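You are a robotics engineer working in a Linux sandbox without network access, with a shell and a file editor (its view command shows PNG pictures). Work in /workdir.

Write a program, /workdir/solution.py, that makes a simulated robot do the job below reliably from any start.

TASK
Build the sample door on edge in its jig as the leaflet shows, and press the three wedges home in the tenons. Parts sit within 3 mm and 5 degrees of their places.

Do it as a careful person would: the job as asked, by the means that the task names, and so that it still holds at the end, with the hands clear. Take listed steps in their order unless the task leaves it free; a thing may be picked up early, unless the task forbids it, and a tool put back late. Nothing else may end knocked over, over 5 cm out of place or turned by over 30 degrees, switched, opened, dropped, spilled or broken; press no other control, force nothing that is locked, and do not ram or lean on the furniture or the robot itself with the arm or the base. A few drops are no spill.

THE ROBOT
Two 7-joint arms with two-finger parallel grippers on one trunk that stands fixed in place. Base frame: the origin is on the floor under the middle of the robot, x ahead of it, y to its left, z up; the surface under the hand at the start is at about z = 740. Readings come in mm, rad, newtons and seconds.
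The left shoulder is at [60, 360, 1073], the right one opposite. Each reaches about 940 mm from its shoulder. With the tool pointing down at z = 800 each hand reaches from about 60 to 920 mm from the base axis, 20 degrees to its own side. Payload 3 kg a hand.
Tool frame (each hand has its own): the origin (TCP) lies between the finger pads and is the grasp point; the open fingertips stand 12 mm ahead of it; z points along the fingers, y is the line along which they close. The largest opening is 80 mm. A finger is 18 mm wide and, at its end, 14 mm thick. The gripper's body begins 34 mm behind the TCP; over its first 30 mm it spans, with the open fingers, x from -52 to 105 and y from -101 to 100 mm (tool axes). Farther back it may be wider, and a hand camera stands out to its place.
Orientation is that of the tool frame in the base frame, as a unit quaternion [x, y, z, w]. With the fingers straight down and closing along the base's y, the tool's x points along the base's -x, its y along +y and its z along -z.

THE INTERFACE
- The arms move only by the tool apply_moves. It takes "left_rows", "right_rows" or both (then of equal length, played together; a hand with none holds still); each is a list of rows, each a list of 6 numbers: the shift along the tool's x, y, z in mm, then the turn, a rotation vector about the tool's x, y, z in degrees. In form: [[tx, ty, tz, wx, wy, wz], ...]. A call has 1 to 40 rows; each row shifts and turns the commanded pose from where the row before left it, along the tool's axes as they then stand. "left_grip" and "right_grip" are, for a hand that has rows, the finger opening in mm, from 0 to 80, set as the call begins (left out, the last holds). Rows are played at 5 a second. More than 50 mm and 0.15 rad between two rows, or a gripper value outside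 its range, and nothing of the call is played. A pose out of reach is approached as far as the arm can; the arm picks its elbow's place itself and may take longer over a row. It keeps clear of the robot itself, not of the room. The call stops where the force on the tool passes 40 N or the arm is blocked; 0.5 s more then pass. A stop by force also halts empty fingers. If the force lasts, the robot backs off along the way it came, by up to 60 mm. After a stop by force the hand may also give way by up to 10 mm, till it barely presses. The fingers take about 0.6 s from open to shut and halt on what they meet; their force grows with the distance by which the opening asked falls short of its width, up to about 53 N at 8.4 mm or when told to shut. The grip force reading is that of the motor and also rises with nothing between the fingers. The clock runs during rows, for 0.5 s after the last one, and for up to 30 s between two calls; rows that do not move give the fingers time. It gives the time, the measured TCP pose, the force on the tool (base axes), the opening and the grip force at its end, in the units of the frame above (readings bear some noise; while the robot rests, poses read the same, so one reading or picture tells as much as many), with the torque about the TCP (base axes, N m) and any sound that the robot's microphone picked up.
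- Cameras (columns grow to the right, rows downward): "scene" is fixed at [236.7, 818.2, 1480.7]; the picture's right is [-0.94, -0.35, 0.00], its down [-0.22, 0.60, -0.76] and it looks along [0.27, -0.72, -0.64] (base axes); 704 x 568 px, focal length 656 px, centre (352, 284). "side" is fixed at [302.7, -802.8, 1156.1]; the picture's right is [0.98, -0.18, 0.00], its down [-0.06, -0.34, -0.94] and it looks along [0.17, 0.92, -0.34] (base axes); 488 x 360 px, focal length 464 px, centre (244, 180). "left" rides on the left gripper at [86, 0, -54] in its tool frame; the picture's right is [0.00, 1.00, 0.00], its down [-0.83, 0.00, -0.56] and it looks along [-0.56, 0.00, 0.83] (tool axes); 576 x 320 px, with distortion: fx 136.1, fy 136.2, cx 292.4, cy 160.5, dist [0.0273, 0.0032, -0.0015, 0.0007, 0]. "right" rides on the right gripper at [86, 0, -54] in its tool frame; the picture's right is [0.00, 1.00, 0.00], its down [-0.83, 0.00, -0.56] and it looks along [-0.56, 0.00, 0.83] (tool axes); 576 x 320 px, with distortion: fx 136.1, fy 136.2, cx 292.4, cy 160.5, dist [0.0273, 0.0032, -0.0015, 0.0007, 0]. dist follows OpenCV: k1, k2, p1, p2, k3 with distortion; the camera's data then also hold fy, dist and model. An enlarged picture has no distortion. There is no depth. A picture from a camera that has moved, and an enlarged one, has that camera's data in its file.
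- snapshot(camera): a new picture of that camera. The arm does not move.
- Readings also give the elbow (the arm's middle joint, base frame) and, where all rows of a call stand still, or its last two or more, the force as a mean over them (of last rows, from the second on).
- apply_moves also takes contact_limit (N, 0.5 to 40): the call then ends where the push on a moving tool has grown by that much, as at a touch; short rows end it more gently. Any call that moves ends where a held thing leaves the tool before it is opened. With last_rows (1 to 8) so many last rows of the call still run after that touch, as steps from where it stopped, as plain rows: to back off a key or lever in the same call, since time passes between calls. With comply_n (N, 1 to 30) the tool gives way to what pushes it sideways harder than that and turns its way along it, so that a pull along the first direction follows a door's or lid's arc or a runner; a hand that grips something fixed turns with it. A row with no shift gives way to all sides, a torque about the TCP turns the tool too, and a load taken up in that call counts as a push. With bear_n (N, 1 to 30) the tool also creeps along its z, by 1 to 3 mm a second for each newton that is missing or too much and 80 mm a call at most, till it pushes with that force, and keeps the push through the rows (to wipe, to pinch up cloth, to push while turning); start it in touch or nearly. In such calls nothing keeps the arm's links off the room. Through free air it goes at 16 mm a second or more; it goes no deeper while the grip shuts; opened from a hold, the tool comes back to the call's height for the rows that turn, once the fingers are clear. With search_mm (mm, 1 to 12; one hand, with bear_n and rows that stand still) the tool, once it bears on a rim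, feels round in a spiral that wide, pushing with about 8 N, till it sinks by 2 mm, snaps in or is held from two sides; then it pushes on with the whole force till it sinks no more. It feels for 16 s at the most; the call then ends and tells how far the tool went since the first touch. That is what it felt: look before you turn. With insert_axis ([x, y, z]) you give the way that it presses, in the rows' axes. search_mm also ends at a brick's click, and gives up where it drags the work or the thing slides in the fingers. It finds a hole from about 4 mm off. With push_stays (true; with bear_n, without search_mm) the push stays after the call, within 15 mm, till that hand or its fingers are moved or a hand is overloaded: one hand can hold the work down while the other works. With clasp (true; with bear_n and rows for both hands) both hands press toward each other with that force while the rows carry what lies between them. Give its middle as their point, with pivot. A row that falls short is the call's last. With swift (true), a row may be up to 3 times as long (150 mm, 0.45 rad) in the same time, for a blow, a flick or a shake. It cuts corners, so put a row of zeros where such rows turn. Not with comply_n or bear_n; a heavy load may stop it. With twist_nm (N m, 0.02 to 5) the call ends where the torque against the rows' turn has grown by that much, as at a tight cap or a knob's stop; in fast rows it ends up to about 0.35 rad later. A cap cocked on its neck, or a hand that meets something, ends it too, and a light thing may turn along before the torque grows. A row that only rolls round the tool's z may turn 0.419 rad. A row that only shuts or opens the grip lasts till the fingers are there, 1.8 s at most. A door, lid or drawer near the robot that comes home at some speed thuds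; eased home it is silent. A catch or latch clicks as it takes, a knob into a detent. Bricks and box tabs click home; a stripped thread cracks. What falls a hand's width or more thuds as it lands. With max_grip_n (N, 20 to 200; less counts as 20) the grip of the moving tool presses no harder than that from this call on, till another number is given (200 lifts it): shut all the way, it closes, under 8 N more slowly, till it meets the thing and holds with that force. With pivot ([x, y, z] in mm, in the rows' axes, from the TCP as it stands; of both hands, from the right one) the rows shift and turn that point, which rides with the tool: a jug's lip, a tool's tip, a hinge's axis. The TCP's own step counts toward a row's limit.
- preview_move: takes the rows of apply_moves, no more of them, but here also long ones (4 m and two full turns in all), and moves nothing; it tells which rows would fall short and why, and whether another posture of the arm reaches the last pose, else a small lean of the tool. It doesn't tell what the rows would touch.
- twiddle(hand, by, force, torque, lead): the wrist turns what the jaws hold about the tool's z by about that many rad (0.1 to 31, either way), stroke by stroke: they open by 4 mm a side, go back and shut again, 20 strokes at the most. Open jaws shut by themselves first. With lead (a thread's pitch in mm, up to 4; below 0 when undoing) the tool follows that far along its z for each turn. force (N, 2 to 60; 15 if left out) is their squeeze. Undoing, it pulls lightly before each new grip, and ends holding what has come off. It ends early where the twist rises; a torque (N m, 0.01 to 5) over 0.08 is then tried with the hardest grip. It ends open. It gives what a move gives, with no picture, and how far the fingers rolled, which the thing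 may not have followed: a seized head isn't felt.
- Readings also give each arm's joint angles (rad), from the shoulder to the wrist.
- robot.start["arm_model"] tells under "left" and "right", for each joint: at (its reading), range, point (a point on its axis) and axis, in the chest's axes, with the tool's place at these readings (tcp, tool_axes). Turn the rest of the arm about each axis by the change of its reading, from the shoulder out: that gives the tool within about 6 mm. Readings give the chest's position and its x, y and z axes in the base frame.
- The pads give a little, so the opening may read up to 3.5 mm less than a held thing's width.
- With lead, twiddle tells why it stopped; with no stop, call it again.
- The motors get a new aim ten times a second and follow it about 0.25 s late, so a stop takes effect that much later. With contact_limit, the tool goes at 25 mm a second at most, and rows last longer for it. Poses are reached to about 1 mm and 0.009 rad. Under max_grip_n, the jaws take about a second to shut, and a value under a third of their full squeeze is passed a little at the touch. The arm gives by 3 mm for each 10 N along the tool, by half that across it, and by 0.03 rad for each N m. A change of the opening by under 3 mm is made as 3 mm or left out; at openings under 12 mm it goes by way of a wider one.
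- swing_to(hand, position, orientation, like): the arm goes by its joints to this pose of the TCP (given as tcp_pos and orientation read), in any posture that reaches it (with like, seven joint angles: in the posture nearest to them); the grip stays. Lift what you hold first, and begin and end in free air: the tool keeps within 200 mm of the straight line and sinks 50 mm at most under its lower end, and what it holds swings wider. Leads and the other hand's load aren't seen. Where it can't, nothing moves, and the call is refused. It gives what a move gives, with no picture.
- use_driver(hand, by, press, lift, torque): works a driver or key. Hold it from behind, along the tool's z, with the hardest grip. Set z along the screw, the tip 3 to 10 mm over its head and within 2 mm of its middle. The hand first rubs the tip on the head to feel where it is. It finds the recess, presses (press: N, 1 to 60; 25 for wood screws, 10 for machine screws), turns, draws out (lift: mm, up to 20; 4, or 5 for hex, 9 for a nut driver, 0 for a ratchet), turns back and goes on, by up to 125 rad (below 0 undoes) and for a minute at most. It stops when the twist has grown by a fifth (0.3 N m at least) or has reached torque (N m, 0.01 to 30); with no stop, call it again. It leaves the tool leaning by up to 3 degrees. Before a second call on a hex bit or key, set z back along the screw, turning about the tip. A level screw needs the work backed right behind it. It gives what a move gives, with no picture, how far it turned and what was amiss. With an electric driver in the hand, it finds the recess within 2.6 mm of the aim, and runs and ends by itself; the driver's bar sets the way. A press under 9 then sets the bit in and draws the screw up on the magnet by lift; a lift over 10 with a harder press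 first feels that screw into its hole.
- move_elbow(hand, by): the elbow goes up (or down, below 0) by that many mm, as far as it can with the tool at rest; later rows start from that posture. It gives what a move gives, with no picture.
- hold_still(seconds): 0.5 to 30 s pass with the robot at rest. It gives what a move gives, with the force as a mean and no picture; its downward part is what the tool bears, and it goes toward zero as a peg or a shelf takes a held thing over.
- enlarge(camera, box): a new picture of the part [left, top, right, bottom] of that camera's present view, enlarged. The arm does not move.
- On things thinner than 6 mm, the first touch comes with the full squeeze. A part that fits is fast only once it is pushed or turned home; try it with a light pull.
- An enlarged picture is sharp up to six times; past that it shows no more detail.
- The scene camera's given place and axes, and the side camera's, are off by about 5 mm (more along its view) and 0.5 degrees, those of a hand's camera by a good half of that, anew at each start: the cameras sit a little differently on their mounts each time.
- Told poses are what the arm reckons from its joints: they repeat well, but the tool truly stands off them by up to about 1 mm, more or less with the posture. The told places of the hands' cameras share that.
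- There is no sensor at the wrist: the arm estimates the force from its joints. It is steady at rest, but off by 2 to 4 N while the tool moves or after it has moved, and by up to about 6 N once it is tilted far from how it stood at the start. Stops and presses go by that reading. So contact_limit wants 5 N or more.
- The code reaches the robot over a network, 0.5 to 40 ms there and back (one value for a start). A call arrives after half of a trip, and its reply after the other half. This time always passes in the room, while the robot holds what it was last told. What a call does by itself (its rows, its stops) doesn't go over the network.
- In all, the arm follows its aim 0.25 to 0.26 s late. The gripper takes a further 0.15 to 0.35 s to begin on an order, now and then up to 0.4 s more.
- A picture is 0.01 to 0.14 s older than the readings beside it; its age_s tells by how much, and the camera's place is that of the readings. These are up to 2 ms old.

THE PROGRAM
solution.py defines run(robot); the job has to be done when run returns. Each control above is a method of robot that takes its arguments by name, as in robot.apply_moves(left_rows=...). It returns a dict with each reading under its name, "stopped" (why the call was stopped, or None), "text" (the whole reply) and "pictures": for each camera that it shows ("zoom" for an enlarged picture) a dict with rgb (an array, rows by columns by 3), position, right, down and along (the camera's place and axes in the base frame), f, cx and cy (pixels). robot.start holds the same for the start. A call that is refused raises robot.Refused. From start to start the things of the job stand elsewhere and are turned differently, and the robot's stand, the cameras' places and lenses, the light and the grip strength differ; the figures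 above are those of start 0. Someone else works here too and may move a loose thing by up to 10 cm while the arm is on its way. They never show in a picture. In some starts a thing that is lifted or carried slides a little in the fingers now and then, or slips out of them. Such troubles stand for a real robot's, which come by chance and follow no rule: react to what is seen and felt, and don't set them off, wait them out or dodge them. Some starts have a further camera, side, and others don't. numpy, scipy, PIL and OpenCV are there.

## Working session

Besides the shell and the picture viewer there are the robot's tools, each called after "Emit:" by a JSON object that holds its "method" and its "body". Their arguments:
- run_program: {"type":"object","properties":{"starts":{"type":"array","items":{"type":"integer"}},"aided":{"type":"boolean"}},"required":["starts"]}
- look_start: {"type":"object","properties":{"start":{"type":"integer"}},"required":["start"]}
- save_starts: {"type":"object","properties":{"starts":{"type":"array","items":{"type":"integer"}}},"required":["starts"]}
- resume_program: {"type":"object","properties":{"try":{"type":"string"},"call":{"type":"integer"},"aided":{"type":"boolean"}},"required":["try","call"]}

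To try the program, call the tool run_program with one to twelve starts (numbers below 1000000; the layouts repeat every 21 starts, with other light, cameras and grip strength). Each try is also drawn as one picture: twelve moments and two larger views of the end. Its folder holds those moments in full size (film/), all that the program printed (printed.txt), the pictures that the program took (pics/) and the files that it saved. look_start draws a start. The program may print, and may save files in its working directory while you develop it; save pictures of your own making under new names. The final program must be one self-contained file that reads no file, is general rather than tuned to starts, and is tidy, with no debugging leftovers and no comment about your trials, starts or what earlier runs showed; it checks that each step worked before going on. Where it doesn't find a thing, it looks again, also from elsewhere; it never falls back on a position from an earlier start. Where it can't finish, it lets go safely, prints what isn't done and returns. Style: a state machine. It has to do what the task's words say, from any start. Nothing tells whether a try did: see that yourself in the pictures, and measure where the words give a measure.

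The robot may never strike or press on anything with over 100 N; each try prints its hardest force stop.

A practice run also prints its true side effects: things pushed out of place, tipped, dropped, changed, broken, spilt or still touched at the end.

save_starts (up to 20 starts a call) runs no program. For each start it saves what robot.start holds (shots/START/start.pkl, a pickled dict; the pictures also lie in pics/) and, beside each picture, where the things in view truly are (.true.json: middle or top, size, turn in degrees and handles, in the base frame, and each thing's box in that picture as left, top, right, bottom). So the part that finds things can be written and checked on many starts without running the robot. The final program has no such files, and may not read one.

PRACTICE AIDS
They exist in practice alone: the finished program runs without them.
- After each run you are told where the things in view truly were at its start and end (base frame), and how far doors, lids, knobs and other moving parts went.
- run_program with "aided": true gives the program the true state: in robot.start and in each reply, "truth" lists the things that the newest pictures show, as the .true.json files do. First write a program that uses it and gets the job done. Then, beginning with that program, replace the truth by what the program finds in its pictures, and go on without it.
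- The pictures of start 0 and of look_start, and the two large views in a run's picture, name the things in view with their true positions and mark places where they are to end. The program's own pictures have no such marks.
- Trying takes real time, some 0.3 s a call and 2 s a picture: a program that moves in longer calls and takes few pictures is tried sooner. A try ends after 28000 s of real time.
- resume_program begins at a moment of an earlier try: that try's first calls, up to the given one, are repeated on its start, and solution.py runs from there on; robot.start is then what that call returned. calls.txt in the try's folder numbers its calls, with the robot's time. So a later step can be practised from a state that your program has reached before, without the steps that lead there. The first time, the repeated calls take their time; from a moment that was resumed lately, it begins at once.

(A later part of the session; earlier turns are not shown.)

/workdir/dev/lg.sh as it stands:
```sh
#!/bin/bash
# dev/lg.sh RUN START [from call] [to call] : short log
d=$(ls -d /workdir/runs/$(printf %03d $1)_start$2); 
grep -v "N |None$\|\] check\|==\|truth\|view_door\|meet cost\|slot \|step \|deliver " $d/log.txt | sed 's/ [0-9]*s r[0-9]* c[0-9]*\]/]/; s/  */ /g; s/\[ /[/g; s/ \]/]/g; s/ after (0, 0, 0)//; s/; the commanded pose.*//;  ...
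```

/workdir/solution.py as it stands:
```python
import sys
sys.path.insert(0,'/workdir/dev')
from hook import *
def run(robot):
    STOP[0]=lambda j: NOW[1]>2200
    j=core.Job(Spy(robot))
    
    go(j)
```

```bash
cd /workdir && ls && cat build.sh && dev/lg.sh 51 111 | tail -150
```

```text
build.sh
core.py
data
dev
pics
runs
shots
solution.py
src
src_ctx10
src_ctx11
src_ctx12
src_ctx5
src_ctx8
src_ctx9
start0
#!/bin/bash
# ./build.sh -> core.py (library for dev) ; ./build.sh final -> solution.py
cd /workdir
cat src/*.py > core.py
if [ "$1" = final ]; then grep -v '^\s*note(\|# dev$' core.py > solution.py; fi
[57] found lock stile 0.83 [357.1 92.98 758.28] [-0. 0. 1.]
[57] found lock rail 0.73 [728.13 273.43 751.5] [0.01 -1. -0.]
[57] found end rail 0.79 [625.21 25.83 751.33] [0.01 1. -0.]
[57] found end rail 0.75 [553.35 381. 758.36] [1. -0.01 -0.]
[57] missing []
[57] drag end rail by [0.99 119.92 0.] 6 deg left cost 0.0 opening 75.0 at [626.49 35.24 774.33] z [-0. 0. -1.] then 0.9098335316310707
[64] confirm end rail q 0.91 moved [1.7 0.5] #001
[66] > apply_moves stopped in row 8 (left hand): the force on the tool changed by as much as was asked
[67] > apply_moves stopped in row 3 (left hand): the force on the tool passed its limit at 40 N (the readings are from after the stop)
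[70] confirm end rail q 0.54 moved [119.3 6.] #002
[70] drag end rail by [6.99 119.92 0.] 6 deg right cost 0.0 opening 75.0 at [626.1 35.83 775.81] z [0. 0. -1.] then 1.2219247200516372
[77] confirm end rail q 0.87 moved [0.7 0.2] #003
[79] > apply_moves stopped in row 7 (right hand): the force on the tool changed by as much as was asked
[83] confirm end rail q 0.86 moved [5.2 0.3] #004
[83] fetch hinge stile at [440.67 -11.78 758.29] left cost 0.0 grasp [-0. 0. 3.5] z [0. -0. -1.] width 22.0 opening 48.0
[92] confirm hinge stile q 0.87 moved [1.2 0.3] #005
[99] grip hinge stile q 0.82 opening 22.1 change [-0.07 0.31 0.01 0.04 0.13 0.22] #006
[106] grip hinge stile q 0.82 opening 22.1 change [0.02 0.01 -0.01 -0.07 0.01 0.02] #007
[106] line_up hinge stile 0.0 left error [0.19 -0.07 -1.24 0.03 -0.14 0.11] #008
[107] entered 0 None at [-0.21 0.01 0.62 -0.05 0.13 0.17] force [1.2 -1.1 -1.3]
[108] lowered drop 0.0 at [-0.18 0.4 0.08 -0.03 0.05 -0.17] force [-1.3 4.6 15.3]
[116] seen hinge stile 0.0 q 0.86 colour 1.00 132 off [-0.15 0.22 0.19 -0.15 -0.04 0.01]
[116] fetch lock rail at [728.13 273.43 751.5] left cost 2.3 grasp [0. -10.14 35.28] z [-0.21 0.14 -0.97] width 36.0 opening 62.0
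[121] confirm lock rail q 0.89 moved [2.1 0.7] #010
[127] grip lock rail q 0.83 opening 35.2 change [-0.04 0.3 -0.04 0.04 0.07 0.09] #011
[133] groove side 1 q 0.77 n 30 dark [0.76 0.82 0.92] #012
[139] groove side -1 q 0.81 n 30 dark [0.62 0.64 0.71] #013
[146] pass_on q 0.82 moved [2.6 0.3] #014
[154] grip lock rail q 0.79 opening 9.0 change [-0.05 0.32 0.08 0.21 -0.13 -0.08] #015
[162] grip lock rail q 0.81 opening 9.0 change [-0.07 0.01 -0. -0. 0.01 0.01] #016
[162] line_up lock rail 0.0 right error [0.75 -0.47 -0.51 -0.15 -0.05 0.] #017
[163] entered 0 None at [0.23 0.25 0.16 0.11 -0.1 0.09] force [-1.8 0.5 -1.7]
[164] lowered drop 0.0 at [-0.26 -1.11 -0.75 0.19 0.02 -0.17] force [-1.6 -0.5 13.6]
[171] seen lock rail 0.0 q 0.80 colour 1.00 122 off [-0.24 -0.19 0.59 0.14 -0.04 -0.01]
[171] fetch end rail at [553.35 381. 758.36] left cost 2.4 grasp [10.94 3.55 -57.] z [0.01 -0.32 -0.95] width 27.4 opening 53.4
[180] confirm end rail q 0.84 moved [1.8 0.9] #019
[186] grip end rail q 0.73 opening 22.1 change [-0.8 -0.23 -3.21 0.04 0.88 0.63] #020
[194] groove side 1 q 0.74 n 23 dark [0.84 0.89 1.01] #021
[202] groove side -1 q 0.61 n 36 dark [-0.02 0.02 0.07] #022
[209] pass_on q 0.82 moved [3.6 0.3] #023
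[220] grip end rail q 0.88 opening 9.0 change [0.15 0.4 -0.17 0.27 -0.01 0.] #024
[226] grip end rail q 0.81 opening 9.0 change [0.09 0. -0.08 -0.01 0.05 0.01] #025
[226] line_up end rail -132.0 right error [0.25 -0.29 -0.28 -0.05 -0.01 -0.05] #026
[227] entered 0 None at [-0.73 0.35 -0.57 -0.08 0.09 -0.33] force [-2.1 0.9 -1.]
[228] lowered drop 0.0 at [-0.26 -1.62 -1.01 -0.01 0.17 -0.16] force [-2.6 -1.2 14.5]
[236] seen end rail -132.0 q 0.79 colour 1.00 82 off [0.37 0.13 0.66 0.27 0.02 -0.04]
[236] fetch end rail at [631.27 141.14 752.81] left cost 0.9 grasp [0. 7. -80.] z [0. 0. -1.] width 22.0 opening 48.0
[244] confirm end rail q 0.87 moved [0.7 0.2] #028
[250] grip end rail q 0.82 opening 21.2 change [-0.04 0.82 0.23 0.01 0.01 0.33] #029
[256] groove side 1 q 0.81 n 36 dark [0.64 0.68 0.71] #030
[261] groove side -1 q 0.52 n 35 dark [0.07 0.09 0.1] #031
[275] pass_on q 0.82 moved [2.9 0.1] #032
[284] grip end rail q 0.86 opening 9.0 change [0.1 -0.13 -0.02 -0.23 0. -0.04] #033
[292] grip end rail q 0.82 opening 9.0 change [-0.02 0.01 -0. 0.04 -0.02 0.02] #034
[292] line_up end rail 132.0 right error [0.55 -0.96 -0.03 -0.23 0.02 -0.11] #035
[293] entered 0 None at [-0.5 -1.37 0.7 -0.24 -0.11 0.] force [-2.7 1.2 -1.1]
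[294] lowered drop 0.0 at [-0.13 -0.71 -0.8 0.25 -0.05 -0.] force [-4.4 -3.9 12.9]
[302] seen end rail 132.0 q 0.69 colour 1.00 107 off [0.26 -0.02 0.66 -0.27 0.11 0.2]
[302] fetch red board at [532.26 -280.57 767.36] right cost 0.2 grasp [-16. 0. 20.] z [-0. -0.01 -1.] width 9.0 opening 35.0
[307] confirm red board q 0.80 moved [1.7 1.1] #037
[313] grip red board q 0.72 opening 7.8 change [0.05 -0.16 0.03 -0.59 0.15 0.12] #038
[319] grip red board q 0.70 opening 7.8 change [-0.02 -0.02 -0. -0.1 0.04 -0.06] #039
[319] line_up red board -66.0 right error [-0.03 -1.73 -0.77 -0.22 0.21 -0.17] #040
[320] entered 0 None at [-0.24 0.19 -0.09 0.26 -0.24 -0.04] force [-1.3 -0.8 -1.6]
[321] lowered drop 54.0 at [-0.35 -0.08 -0.34 0.14 -0.16 0.13] force [-1.8 1.6 -1.2]
[329] seen red board -66.0 q 0.77 colour 0.94 66 off [-0. -0.12 0.62 0. -0.03 -0.01]
[329] fetch red board at [576.53 -280.79 767.17] right cost 0.2 grasp [-16. 0. 20.] z [0. -0.01 -1.] width 9.0 opening 35.0
[333] confirm red board q 0.76 moved [2. 1.] #042
[339] grip red board q 0.77 opening 7.8 change [0.11 -0.14 0.2 -0.63 0.14 0.24] #043
[346] grip red board q 0.68 opening 7.8 change [0.05 -0. 0.06 -0.09 0.03 -0.02] #044
[346] line_up red board 66.0 right error [-0.22 -1.4 -0.64 -0.32 0.22 -0.11] #045
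[347] entered 0 None at [0.87 0.09 0.05 -0.16 -0.15 0.2] force [-1.4 1.4 -1.3]
[348] lowered drop 54.0 at [1.09 0.84 0.18 0.24 -0.23 -0.2] force [0.5 0.2 -1.6]
[356] seen red board 66.0 q 0.65 colour 0.90 41 off [-0. -0.07 0.35 0. -0.01 -0.]
[356] fetch white board at [620.59 -281.03 767.09] right cost 0.0 grasp [-16. 0. 16.5] z [-0. -0.01 -1.] width 9.0 opening 35.0
[361] confirm white board q 0.81 moved [2.2 1.] #047
[367] grip white board q 0.75 opening 8.1 change [0.05 -0.18 0.2 -0.48 0.35 -0.12] #048
[373] grip white board q 0.77 opening 8.1 change [0.04 -0. 0.04 0.06 -0.04 -0.07] #049
[373] line_up white board -66.0 right error [-0.15 -1.57 -0.66 -0.34 0.22 -0.07] #050
[374] entered 0 None at [-0.09 0.06 0.4 0.06 0.05 -0.08] force [0.6 -0.4 0.4]
[375] lowered drop 12.0 at [-0.11 -0.33 1.09 -0.06 0.05 0.08] force [0. 0.8 -1.3]
[383] seen white board -66.0 q 0.83 colour 1.00 58 off [0. 0.24 0.7 0.33 0.08 0.04]
[383] fetch white board at [488.07 -280.61 767.58] left cost 0.1 grasp [8. 0. 20.] z [-0.01 -0. -1.] width 9.0 opening 35.0
[392] confirm white board q 0.75 moved [1.9 0.6] #052
[398] grip white board q 0.70 opening 7.8 change [-0.09 0.37 -0.02 0.56 0.25 -0.06] #053
[404] grip white board q 0.77 opening 7.8 change [0. 0.01 -0.02 0.1 0.11 0.08] #054
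[404] line_up white board 66.0 left error [-0.09 1.35 -1.03 0.24 -0.01 0.15] #055
[405] entered 0 None at [0.18 -0.32 -0.13 0.17 0.21 0.01] force [0.5 -0.2 -0.2]
[406] lowered drop 18.0 at [-0.46 -0.61 0.56 0.01 0.28 -0.1] force [1.8 0.1 0.2]
[414] seen white board 66.0 q 0.86 colour 1.00 57 off [0. 0.21 0.61 0.29 0.02 -0.]
[414] fetch red board at [444.05 -280.57 767.23] left cost 0.2 grasp [0. 0. 20.] z [-0.01 -0.01 -1.] width 9.0 opening 35.0
[418] confirm red board q 0.80 moved [2.3 0.7] #057
[424] grip red board q 0.72 opening 7.8 change [-0.11 0.32 0.01 0.57 0.71 -0.] #058
[430] grip red board q 0.73 opening 7.8 change [0.07 -0. 0. -0.03 -0.05 0.09] #059
[430] line_up red board 66.0 left error [-0.13 1.39 -1.28 0.3 -0.07 0.02] #060
[431] entered 0 None at [0.55 0.36 0.1 0.11 -0.11 -0.05] force [0.6 -1.1 -0.4]
[432] lowered drop 0.0 at [-0.58 2.27 -0.47 -0.29 -0.13 0.05] force [-0.9 2.1 14.]
[440] seen red board 66.0 q 0.76 colour 0.95 65 off [-0.26 0.31 1.45 0.38 0.05 0.02]
[440] fetch red board at [399.97 -280.04 767.13] left cost 0.0 grasp [8. 0. 16.5] z [-0. -0.01 -1.] width 9.0 opening 35.0
[445] confirm red board q 0.77 moved [3. 0.2] #062
[451] grip red board q 0.76 opening 7.8 change [-0.08 0.3 0.22 0.06 0.27 0.03] #063
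[457] grip red board q 0.78 opening 7.8 change [-0.03 0.01 0.03 -0.03 0.03 0.04] #064
[457] line_up red board -66.0 left error [-1.51 1.63 -0.86 0.38 0.09 0.21] #065
[458] entered 0 None at [-0.27 -0.34 0.23 -0.36 -0.21 0.06] force [0.8 -0.6 -0.8]
[459] lowered drop 0.0 at [-1.24 1.83 -1.15 -0.2 -0.28 -0.22] force [0.3 1.6 13.5]
[467] seen red board -66.0 q 0.79 colour 0.93 55 off [0.01 0.14 1.4 0.35 -0.09 -0.03]
[467] fetch lock stile at [357.1 92.98 758.28] right cost 0.0 grasp [-0. 0. 3.5] z [-0. -0. -1.] width 22.0 opening 48.0
[477] confirm lock stile q 0.89 moved [0.8 0.2] #067
[484] grip lock stile q 0.80 opening 22.1 change [0.07 -0.05 -0.24 -0. 0.23 -0.12] #068
[491] grip lock stile q 0.82 opening 22.1 change [0.1 -0.01 -0.03 -0. 0.16 -0.07] #069
[491] line_up lock stile 0.0 right error [0.33 -1.4 -0.52 0.07 -0.04 0.04] #070
[492] entered 0 None at [-0.2 0.33 1.84 -0.22 0.89 0.1] force [-1.1 2.6 3.]
[493] > apply_moves stopped in row 5 (right hand): the force on the tool changed by as much as was asked
[493] lowered drop 0.0 at [-0.99 0.17 -26.52 0.46 -0.32 -0.1] force [-2.7 2.9 -3.7]
[499] grip lock stile q 0.78 opening 22.1 change [0.46 0. -0.18 -0.01 4.73 0.03] #071
[499] line_up lock stile 0.0 right error [0.85 -1.44 -0.47 0.07 -0.01 -0.06] #072
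[504] grip lock stile q 0.82 opening 22.1 change [0.03 -0.01 -0.06 0.01 -0.01 0.] #073
[504] line_up lock stile 0.0 right error [-0.11 0.61 -0.08 -0.03 -0.02 -0.02] #074
[505] entered 2 None at [-0.73 -0.51 -0.22 -0.07 0.18 -0.08] force [-0.1 0.6 -2.4]
[506] lowered drop 0.0 at [-0.12 -1.2 -0.87 0.07 0.18 0.07] force [-3.2 -3.5 10.8]
[514] seen lock stile 0.0 q 0.73 colour 0.95 193 off [0.11 -0.38 0.36 -0.47 -0.04 0.12]
[514] fetch wedge at [516.82 426.3 762.68] left cost 0.4 grasp [-0. 0. 15.] z [0. 0. -1.] width 8.6 opening 34.6
[521] confirm wedge q 0.71 moved [1.7 0.1] #076
[526] grip wedge q 0.79 opening 7.6 change [0.01 0.21 -1.29 -0.02 0.71 0.02] #077
[531] grip wedge q 0.77 opening 7.6 change [0.03 0.03 -0.03 -0. 0.01 0.] #078
[531] line_up wedge 132.0 left error [-0.03 0.69 -0.8 0.09 -0.08 -0.01] #079
[532] entered 0 None at [-0.7 -0.5 0.56 -0.02 0.18 -0.32] force [0. -1.3 -1.1]
[533] > apply_moves heard: snap |snap
[533] lowered drop 0.0 at [-0.74 0.97 0.25 -0.14 0.18 -0.24] force [-0.9 0.4 14.1]
[541] seen wedge 132.0 q 0.69 colour 1.00 46 off [0.04 -0.21 1.03 0.03 -0.04 0.03]
[541] fetch wedge at [564.13 427.72 763.05] left cost 0.4 grasp [0. 0. 15.] z [0.03 -0.01 -1.] width 8.6 opening 34.6
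[545] confirm wedge q 0.56 moved [0.8 0.1] #081
[550] grip wedge q 0.72 opening 7.6 change [-0.83 0.03 -1.22 0.02 -7.06 0.] #082
[557] grip wedge q 0.79 opening 7.6 change [0.01 0.07 0.03 -0.01 -0.04 0.] #083
[557] line_up wedge 0.0 left error [0.12 1.42 -0.82 0.22 0.04 0.09] #084
[558] entered 0 None at [-1.04 -0.25 -0.07 0.07 -0.35 0.26] force [-0.7 -0.2 -1.4]
[559] lowered drop 0.0 at [-0.23 0.36 -0.97 -0.46 -0.37 -0.29] force [-0.3 -0.2 14.]
[560] > apply_moves heard: snap |snap
[560] pressed at [-1.22 2.17 -0.29 -0.7 -0.29 -0.3] force [-1.9 1.7 30.8]
[568] seen wedge 0.0 q 0.73 colour 1.00 46 off [-0.5 -0.18 1.25 0.03 -0.08 0.]
[568] fetch wedge at [468.63 426.29 762.77] left cost 0.6 grasp [0. 0. 15.] z [0. 0. -1.] width 8.6 opening 34.6
[573] confirm wedge q 0.72 moved [2.5 0.4] #086
[578] grip wedge q 0.79 opening 7.6 change [-0.35 0.26 -0.2 -0.05 -0.33 0.02] #087
[584] grip wedge q 0.82 opening 7.6 change [-0.01 0.03 -0. -0. -0.02 0.] #088
[584] line_up wedge -132.0 left error [-0.27 1.96 -0.94 0.31 0.08 0.01] #089
[585] entered 0 None at [0.59 -0.4 0.95 -0.39 0.06 -0.07] force [0.4 -0.9 -0.5]
[586] > apply_moves heard: snap |snap
[586] lowered drop 0.0 at [-0.53 0.61 -0.46 -0.06 0.1 0.07] force [-0.7 2.4 10.8]
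[594] seen wedge -132.0 q 0.84 colour 1.00 44 off [-0.11 -0.17 1.14 0.03 0.08 -0.01]
[594] seen wedge 132.0 q 1.00 colour 0.00 0 off [0. 0. 0. 0. 0. 0.]
```

```bash
cd /workdir && grep -n "def \|^class " src/*.py | wc -l && grep -n "def drag" -A75 src/70_hands.py | head -150; ls runs/051_start111; sed -n 60,72p runs/051_start111/calls.txt | cut -c1-400
```

```text
255
384:    def drag(self, arm, thing, press, opening, goal):
385-        if not self.approach(arm, thing, raised(thing.pose @ press, STAND_OFF), opening):
386-            return
387-        start = thing.pose
388-        self.straight(arm, raised(start @ press, 12))
389-        if self.straight(arm, raised(start @ press, -12), 3, contact_limit=5):
390-            end = goal @ press
391-            end[2, 3] = arm.tool[2, 3]
392-            self.follow(arm, [arm.tool] * 6 + between(arm.tool, end, 7, 2), bear_n=7,
393-                        insert_axis=(-arm.tool[2, :3]).tolist())
394-            thing.pose = goal
395-            thing.pose = laid_flat(thing)
396-        self.lift(arm, 50)
397-        self.confirm(arm, thing, between(thing.pose, start, 6, 6))
398-
399-    def parking_places(self, arm, extra=(), shunned=()):
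400-        """A few different tool poses that set the held part down, best first.
401-
402-        It can be taken from there again although the extra boxes stand, and lies well off the shunned things.
403-        """
404-        thing, obstacles, opening = arm.held, self.room_for(arm), min(80, arm.opening + 14)
405-        spots = [moved(self.bench, (x, y, 0)) for x in range(-215, 320, 25) for y in range(-480, 450, 30)]
406-        options, places = [], []
407-        for face, penalty in RESTS[family(thing.name)]:
408-            if any(cost <= penalty for cost, _ in options):
409-                break
410-            face = raised(face, -moved(face, thing.shape.corners)[:, 2].min())
411-            fall = max(0, 1 - arm.gaps(face @ inverse(arm.grip), as_box(BENCH_TOP)[None], opening)[0])
412-            if (face @ inverse(arm.grip))[2, 2] > -0.2 or fall > 10:
413-                continue
414-            face, penalty = raised(face, fall), penalty + fall
415-            turns = np.array([turn(Z, yaw) @ face for yaw in range(0, 360, 15)])
416-            poses = offset(np.tile(turns, (len(spots), 1, 1)), np.repeat(spots, len(turns), 0))
417-            poses = poses[self.on_bench(posed_points(poses, thing.shape.corners), 8).all(1)]
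418-            clear = least_gaps(thing.boxes(poses), obstacles[obstacles[:, 2] > BENCH_HEIGHT], 30)
419-            poses, clear = poses[clear > 13], clear[clear > 13]
420-            costs = penalty + np.linalg.norm(poses[:, :3, 3] - thing.pose[:3, 3], axis=1) / 300 + (30 - clear) / 12
421-            for other in shunned:
422-                if other is not thing and len(poses):
423-                    costs += (115 - least_gaps(thing.boxes(poses), other.boxes(), 115)) / 15
424-            poses, costs = poses[np.argsort(costs)[:1500]], np.sort(costs)[:1500]
425-            grasps = self.easy_grasps(Thing(thing.name, thing.shape, face))
426-            again = grasps[np.flatnonzero(np.linalg.norm(grasps.poses[:, :3, 3], axis=1) < 50)[:12]]
427-            if len(again.poses) and len(poses):
428-                costs += np.where(self.ease(poses, again, np.vstack([self.room(), *extra])) > 8, 0, 15)
429-            tools = poses @ inverse(arm.grip)
430-            costs += np.where(arm.gaps(tools, obstacles, opening) > 0.3, 0, np.inf)
431-            costs += np.degrees(np.arccos(np.clip((tools[:, :3, 0] @ arm.tool[:3, 0]), -1, 1))) / 150
432-            costs = arm.reach_costs(tools, costs, obstacles)
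433-            options += [(costs[i], tools[i]) for i in np.argsort(costs)[:300] if np.isfinite(costs[i])]
434-        for _, tool in sorted(options, key=first):
435-            if len(places) < 6 and all(sum(apart(tool, other)) > 100 for other in places):
436-                places.append(tool)
437-        return places
438-
439-    def set_down(self, arm, extra=(), shunned=()):
440-        """Lay the held part on the bench.  False if there is no place for it."""
441-        self.park(self.other(arm))
442-        for tool in self.parking_places(arm, extra, shunned):
443-            if self.try_travel(arm, raised(tool, 45)):
444-                self.straight(arm, raised(tool, 12))
445-                self.lower(arm, 15)
446-                return True
447-        return False
448-
449-    def lower(self, arm, depth):
450-        """Go down until the held part touches, and let it go."""
451-        self.straight(arm, raised(arm.tool, -depth), 4, contact_limit=6)
452-        self.let_go(arm)
calls.txt
film
film.png
log.txt
ov
pics
printed.txt
quiet.txt
solution.py
st
60 50.4 s apply_moves
61 50.4 s preview_move
62 55.3 s apply_moves
63 56.0 s apply_moves
64 56.0 s enlarge
65 57.2 s apply_moves
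66 59.2 s apply_moves
67 60.3 s apply_moves
68 61.8 s apply_moves
69 62.7 s apply_moves
70 62.7 s enlarge
71 64.5 s preview_move
72 69.6 s apply_moves
```

```bash
cd /workdir && cat src/90_job.py
```

```text
# ---------------------------------------------------------------- the job as a state machine

class Job(Fitter):
    """Each state is a method that returns the name of the next state."""

    PATIENCE, STAMINA = 12, 70      # troubles and states allowed for one part

    def __init__(self, robot):
        super().__init__(robot)
        self.state, self.calibrated = "start", False
        self.arm, self.task = self.arms[0], None    # the arm at work and its plan
        self.open = []                              # the seats it works for; none while it clears the way
        self.targets, self.stuck = [], []           # the parts to be taken next, and those that need more room
        self.passes = 0                             # detours since the held part was taken up
        self.searches = 0                           # since a part was last taken up

    def run(self):
        reached, troubles, states = 0, 0, 0
        while self.state != "finish":
            note(f"== {self.state}", job=self)
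            try:
                self.state = getattr(self, self.state)()
            except Exception as trouble:
                print(f"Trouble in state {self.state}: {trouble}")
                note(f"TROUBLE {trouble}", trouble=trouble)
                self.state, troubles = "recover", troubles + 1
            states += 1
            if len(self.built()) > reached:
                reached, troubles, states = len(self.built()), 0, 0
            if troubles >= self.PATIENCE or states >= self.STAMINA:
                self.state = "finish"
        self.finish()

    def start(self):
        views = self.first_look() + self.survey(STATIONS[0])
        self.calibrate(views)
        self.calibrated = True
        self.take_stock(views)
        return "choose"

    def search(self):
        views = self.survey(STATIONS[0])
        leaflet, (pose, match) = self.thing("leaflet"), find_leaflet(views, self.bench)
        note(f"leaflet {match:.2f} moved {np.round(apart(pose, leaflet.pose), 1)}")
        if match > 0.65 and apart(pose, leaflet.pose)[0] > 12:
            leaflet.pose = pose
        place_exactly(views, leaflet, self.all_but(leaflet), (9.0, 4.0, 1.5), STANDING)
        self.searches += 1
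        self.take_stock(views)
        return "choose"

    def take_stock(self, views):
        """Find all parts anew.  If some are missing, or the last search did not help, look from more places."""
        if self.searches > 1 or not self.find_parts(views):
            scatter = 25.0 * min(max(self.searches - 1, 0), 3)
            views = views + self.survey(STATIONS[1], scatter=scatter)
            self.find_parts(views + (self.look_round(self.latest.pose[:3, 3], scatter) if self.latest else []))

    def find_parts(self, views):
        """Look for every part that is not in the door.  True if all are found."""
        earlier = self.loose()
        fit(views, self.things[:len(FIXTURES)], station_priors(views), self.things, (4.0, 1.2))
        self.things = [thing for thing in self.things if not thing.loose]
        for seat in self.seats:
            if seat.thing and self.inspect(views, seat)[0] is False:
                self.things.remove(seat.thing)
                seat.fill(None)
        missing = [seat.name for seat in self.seats if not seat.thing]
        for stand, slots, names in (("board rack", RACK_SLOTS, ("red board", "white board")),
                                    ("wedge stand", WEDGE_SLOTS, ("wedge",))):
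            for thing in in_slots(views, [self.thing(stand).pose @ slot for slot in slots], names, self.things):
                if thing.name in missing:
                    missing.remove(thing.name)
                    self.add_loose(thing, earlier)
        hulls = {}
        for kinds in (STILES, RAILS, ("red board",), ("white board",), ("wedge",)):
            colour, possible = SHAPES[kinds[0]].colour, [name for name in kinds if name in missing]
            while names := [name for name in kinds if name in missing]:
                if colour not in hulls:
                    hulls[colour] = Hull(views, colour, self.bench, self.things)
                thing, value = pick_out(hulls[colour], RAILS if kinds is RAILS else possible, self.things)
                note(f"found {thing and thing.name} {value:.2f} {thing and thing.pose[:3, 3]} {thing and thing.pose[2, :3]}")
                if value < 0.35:
                    break
                missing.remove(thing.name if thing.name in names else names[0])
                self.add_loose(thing, earlier)
                hulls[colour].explain([thing], [thing])
        note(f"missing {missing}")
        return not missing

    def add_loose(self, thing, earlier):
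        """Take a found part into the stock, with what is known of one that lay in the same place earlier."""
        thing.loose = True
        thing.sure = thing.shape.colour != "wood" or thing.name in STILES and abs(thing.pose[2, 2]) > 0.9
        for other in earlier:
            if family(other.name) == family(thing.name) and apart(other.pose, thing.pose)[0] < 15:
                thing.attempts = other.attempts
                for pose in (thing.pose @ half_turn for half_turn in HALF_TURNS):
                    if other.sure and other.name in STILES and apart(other.pose, pose)[1] < 20:
                        thing.name, thing.shape, thing.pose, thing.sure = other.name, other.shape, pose, True
        for other in self.loose():
            if other.name == thing.name and thing.name in STILES and other.sure and thing.sure:
                other.sure = thing.sure = False
        self.things.append(thing)

    def finished_door(self):
        return [as_box(block(-165, 165, -18, 18, 0, TENON_TOP + 10), self.jig)]

    def in_the_way(self, thing):
        """True if the thing hinders the building, or the door would hinder taking it."""
        zone = np.array([as_box(block(-175, 175, -30, 30, 0, 300), self.jig),
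                         as_box(block(-200, 200, -125, 125, 52, 300), self.jig)])
        if box_gaps(thing.boxes(), zone).min() < 0:
            return True
        if self.built() or thing.shape.colour != "wood":
            return False
        everything = self.things
        self.things = [other for other in everything if not other.loose or other.shape.colour != "wood"]
        pick = self.plan_pick(thing, None, self.finished_door())
        self.things = everything
        return pick is None or pick.cost > 2.7

    def through_leaflet(self, thing):
        """True if the thing stands through the leaflet's sheet, which it would carry off."""
        on_sheet = inverse(self.thing("leaflet").pose @ SHEET_LEAN) @ thing.pose
        front, back = sorted(moved(on_sheet, np.outer((-1, 1), thing.shape.high * thing.shape.length_axis)), key=first)
        if front[0] > -12 or back[0] < 12:
            return False
        _, across, up = front + (back - front) * front[0] / (front[0] - back[0])
        return abs(across) < SHEET_HALF - 15 and 25 < up < SHEET_RISE

    def choose(self):
        for thing in filter(self.through_leaflet, self.loose()):
            print(f"The {family(thing.name)} is stuck through the leaflet.")
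            return "finish" if self.searches else "search"
        self.task = next((seat for seat in self.seats if seat.thing and not seat.settled), None)
        if self.task:
            return "check"
        step = next((step for step in self.steps if not all(seat.thing for seat in step)), None)
        if step is None:
            return "finish"
        seats = [seat for seat in step if not seat.thing]
        wanted = [thing for thing in self.loose() if any(seat.takes(thing) for seat in seats)]
        wanted = [thing for thing in wanted if thing.sure and thing.name in STILES] or wanted
        if not wanted:
            raise Lost(f"no {seats[0].name} is found")
        hindering = [thing for thing in self.loose() if thing not in wanted and self.in_the_way(thing)]
        self.targets, self.open, self.stuck = hindering or wanted, [] if hindering else seats, []
        note(f"step {seats[0].name} hindering {[(thing.name, thing.pose[:2, 3].round()) for thing in hindering]}")
        self.task = self.best_pick(self.bare(self.targets), EASY, None if hindering else self.onward_costs(seats))
        return "fetch" if self.task else "make_room"

    def loose(self):
        return [thing for thing in self.things if thing.loose]

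    def bare(self, things):
        return [thing for thing in things if not self.covered(thing, self.loose())]

    def best_pick(self, things, limit, onward=None):
        picks = [pick for pick in (self.plan_pick(thing, onward) for thing in things) if pick and pick.cost <= limit]
        return min(picks, key=lambda pick: pick.cost + len(pick.thing.attempts), default=None)

    def make_room(self):
        """No target is easy to take: clear away what lies on or beside one, slide it, or take it as it is."""
        self.stuck = list(self.targets)
        for thing in self.stuck:
            self.stuck += [other for other in self.loose() if other not in self.stuck and self.covered(thing, [other])]
        bare, boxes = self.bare(self.stuck), np.vstack([thing.boxes() for thing in self.stuck])
        gaps = {thing: box_gaps(thing.boxes(), boxes, 110).min() for thing in self.bare(self.loose())
                if thing not in self.stuck and thing.shape.colour == "wood"}
        beside = sorted((thing for thing in gaps if gaps[thing] < 100), key=gaps.get)
        ways = (("fetch", [thing for thing in bare if thing not in self.targets], EASY),
                ("fetch", [thing for thing in beside if gaps[thing] < 20], EASY), ("slide", bare, EASY),
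                ("fetch", beside, EASY), ("slide", bare, 2 * EASY), ("fetch", bare, np.inf),
                ("fetch", self.stuck, np.inf), ("slide", bare + beside, np.inf))
        for state, things, limit in ways:
            for thing in things:
                self.task = self.plan_drag(thing, limit) if state == "slide" else self.best_pick([thing], limit)
                if self.task:
                    self.open = self.open if thing in self.targets else []
                    return state
        raise Trouble(f"the {self.targets[0].name} cannot be grasped")

    def onward_costs(self, seats):
        """A function that prices what follows a grasp: fitting the part at once, or passing it on first."""
        name = seats[0].name
        fitting = {arm: self.seat_grasps(arm, name, seats) for arm in self.arms}

        def onward(arm, grasps):
            costs = np.full(len(grasps.holds), 6.0)
            theirs, their_costs = fitting[self.other(arm)]
            for i in np.argsort(their_costs)[:4]:
                room = self.beside(theirs.holds[i], theirs.widths[i], grasps)
                costs = np.minimum(costs, np.where(room > 7, 2.0 + their_costs[i], np.inf))
            return costs if family(name) == "rail" else np.minimum(costs, self.fitting_costs(arm, seats, grasps))

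        return onward

    def slide(self):
        self.drag(*self.task)
        return "choose"

    def fetch(self):
        self.arm, self.passes = self.task.arm, 0
        note(f"fetch {self.task.thing.name} at {self.task.thing.pose[:3, 3]} {self.arm.name} cost {self.task.cost:.1f} grasp {self.task.grasp.poses[:3, 3]} z {(self.task.thing.pose @ self.task.grasp.poses)[:3, 2]} width {self.task.grasp.widths} opening {self.task.opening}")
        if not self.take_up(self.task):
            return "choose"
        self.searches = 0
        return "deliver" if self.open else "put_aside"

    def put_aside(self):
        thing = self.arm.held
        if not self.set_down(self.arm, self.finished_door(), self.stuck):
            raise Trouble(f"there is no place for the {thing.name}")
        return "choose" if self.passes == 0 and np.abs(thing.pose[2, :3]).max() > 0.995 else "search"

    def deliver(self):
        """Fit the held part at once if the hold allows it, else pass it to the other hand."""
        arm, thing = self.arm, self.arm.held
        if not thing.sure:
            self.identify(arm)
        seats, hold = [seat for seat in self.open if seat.takes(thing)], inverse(arm.grip)
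        if not seats or self.passes > 4:
            return "put_aside"
        costs = [self.seat_costs(arm, seat, hold[None], np.array([arm.opening]))[0][0] for seat in seats]
        theirs, their_costs = self.seat_grasps(self.other(arm), thing.name, seats)
        their_costs += np.where(self.beside(hold, arm.opening, theirs) > 6, 0, np.inf)
        ours, our_costs = self.seat_grasps(arm, thing.name, seats)
        options = [min(costs), 2 + their_costs.min(initial=np.inf), 4 + our_costs.min(initial=np.inf)]
        note(f"deliver {thing.name} {arm.name} options {np.round(options, 1)}")
        if not np.isfinite(options).any():
            return "put_aside"
        if np.argmin(options) == 0:
            self.task = seats[np.argmin(costs)]
            return "fit_in"
        if np.argmin(options) == 2:
            best, theirs = ours[our_costs.argmin()], grasps_of(thing.name)
            room = np.minimum(self.beside(hold, arm.opening, theirs), self.beside(best.holds, best.widths, theirs))
            their_costs = np.where(room > 3, theirs.costs + (25 - room) / 10, np.inf)
            if not np.isfinite(their_costs).any():
                return "put_aside"
        self.passes += 1
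        self.pass_on(arm, theirs, their_costs)
        self.arm = next(each for each in self.arms if each.held)
        return "deliver"

    def fit_in(self):
        seat, thing = self.task, self.arm.held
        try:
            if self.insert(self.arm, seat):
                return "check"
        except Lost:
            if not self.arm.held and apart(thing.pose, seat.pose(self.jig))[0] < seat.depth + 30:
                self.enter(seat, thing)
            raise
        self.passes += 1
        return "deliver"

    def check(self):
        """Look whether the newest part sits in its place, and the others still do."""
        seat, there = self.task, None
        seat.checks += 1
        for arm in (self.arm, self.other(self.arm)):
            if there is None:
                views = self.view_door(arm, seat)
                there, pose = self.inspect(views, seat)
        gone = [other.name for other in self.seats if other.thing and other is not seat
                and self.inspect(views, other)[0] is False] + [seat.name] * (there is False)
        if gone and seat.checks < 3:
            raise Lost(f"the {gone[0]} does not sit in its place")
        rise = seat.rise(self.jig, pose)
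        if (rise > 2.5 or seat.name == "wedge" and not seat.snapped) and seat.checks < 4:
            self.task = seat, pose
            return "press"
        seat.settled = True
        if rise > 4.5 and family(seat.name) != "board":
            seat.thing.pose, seat.thing.loose = pose, True
            seat.fill(None)
        elif len(self.built()) == 1:
            seat.thing.pose = pose
        return "choose"

    def press(self):
        self.press_down(*self.task)
        return "choose"

    def get_clear(self, arm):
        if arm.gaps(arm.tool, self.obstacles(arm), None, arm.load())[0] < 15:
            self.lift(arm, 50)

    def recover(self):
        """Carry on with a part that is still in a hand; else take stock again."""
        holder = next((arm for arm in self.arms if arm.held), None)
        self.passes += 2
        if holder and self.passes > 9:
            self.lower(holder, 300)
        for arm in sorted(self.arms, key=lambda arm: arm is holder):
            self.get_clear(arm)
        if not (holder and holder.held):
            return "search" if self.calibrated else "start"
        self.arm = holder
        if self.passes < 7:
            self.measure_grip(holder)
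        return "deliver" if self.open and self.passes < 5 else "put_aside"

    def empty_hand(self, arm):
        if arm.held and not self.set_down(arm):
            self.lower(arm, 300)

    def finish(self):
        for action, arm in itertools.product((self.get_clear, self.empty_hand, self.park), self.arms):
            try:
                action(arm)
            except (Trouble, self.robot.Refused) as trouble:
                print(f"Trouble at the end: {trouble}")
        undone = [seat.name for seat in self.seats if not seat.settled]
        print("Not done: " + ", ".join(undone) if undone else "The door is built and wedged.")


def run(robot):
    Job(robot).run()
```

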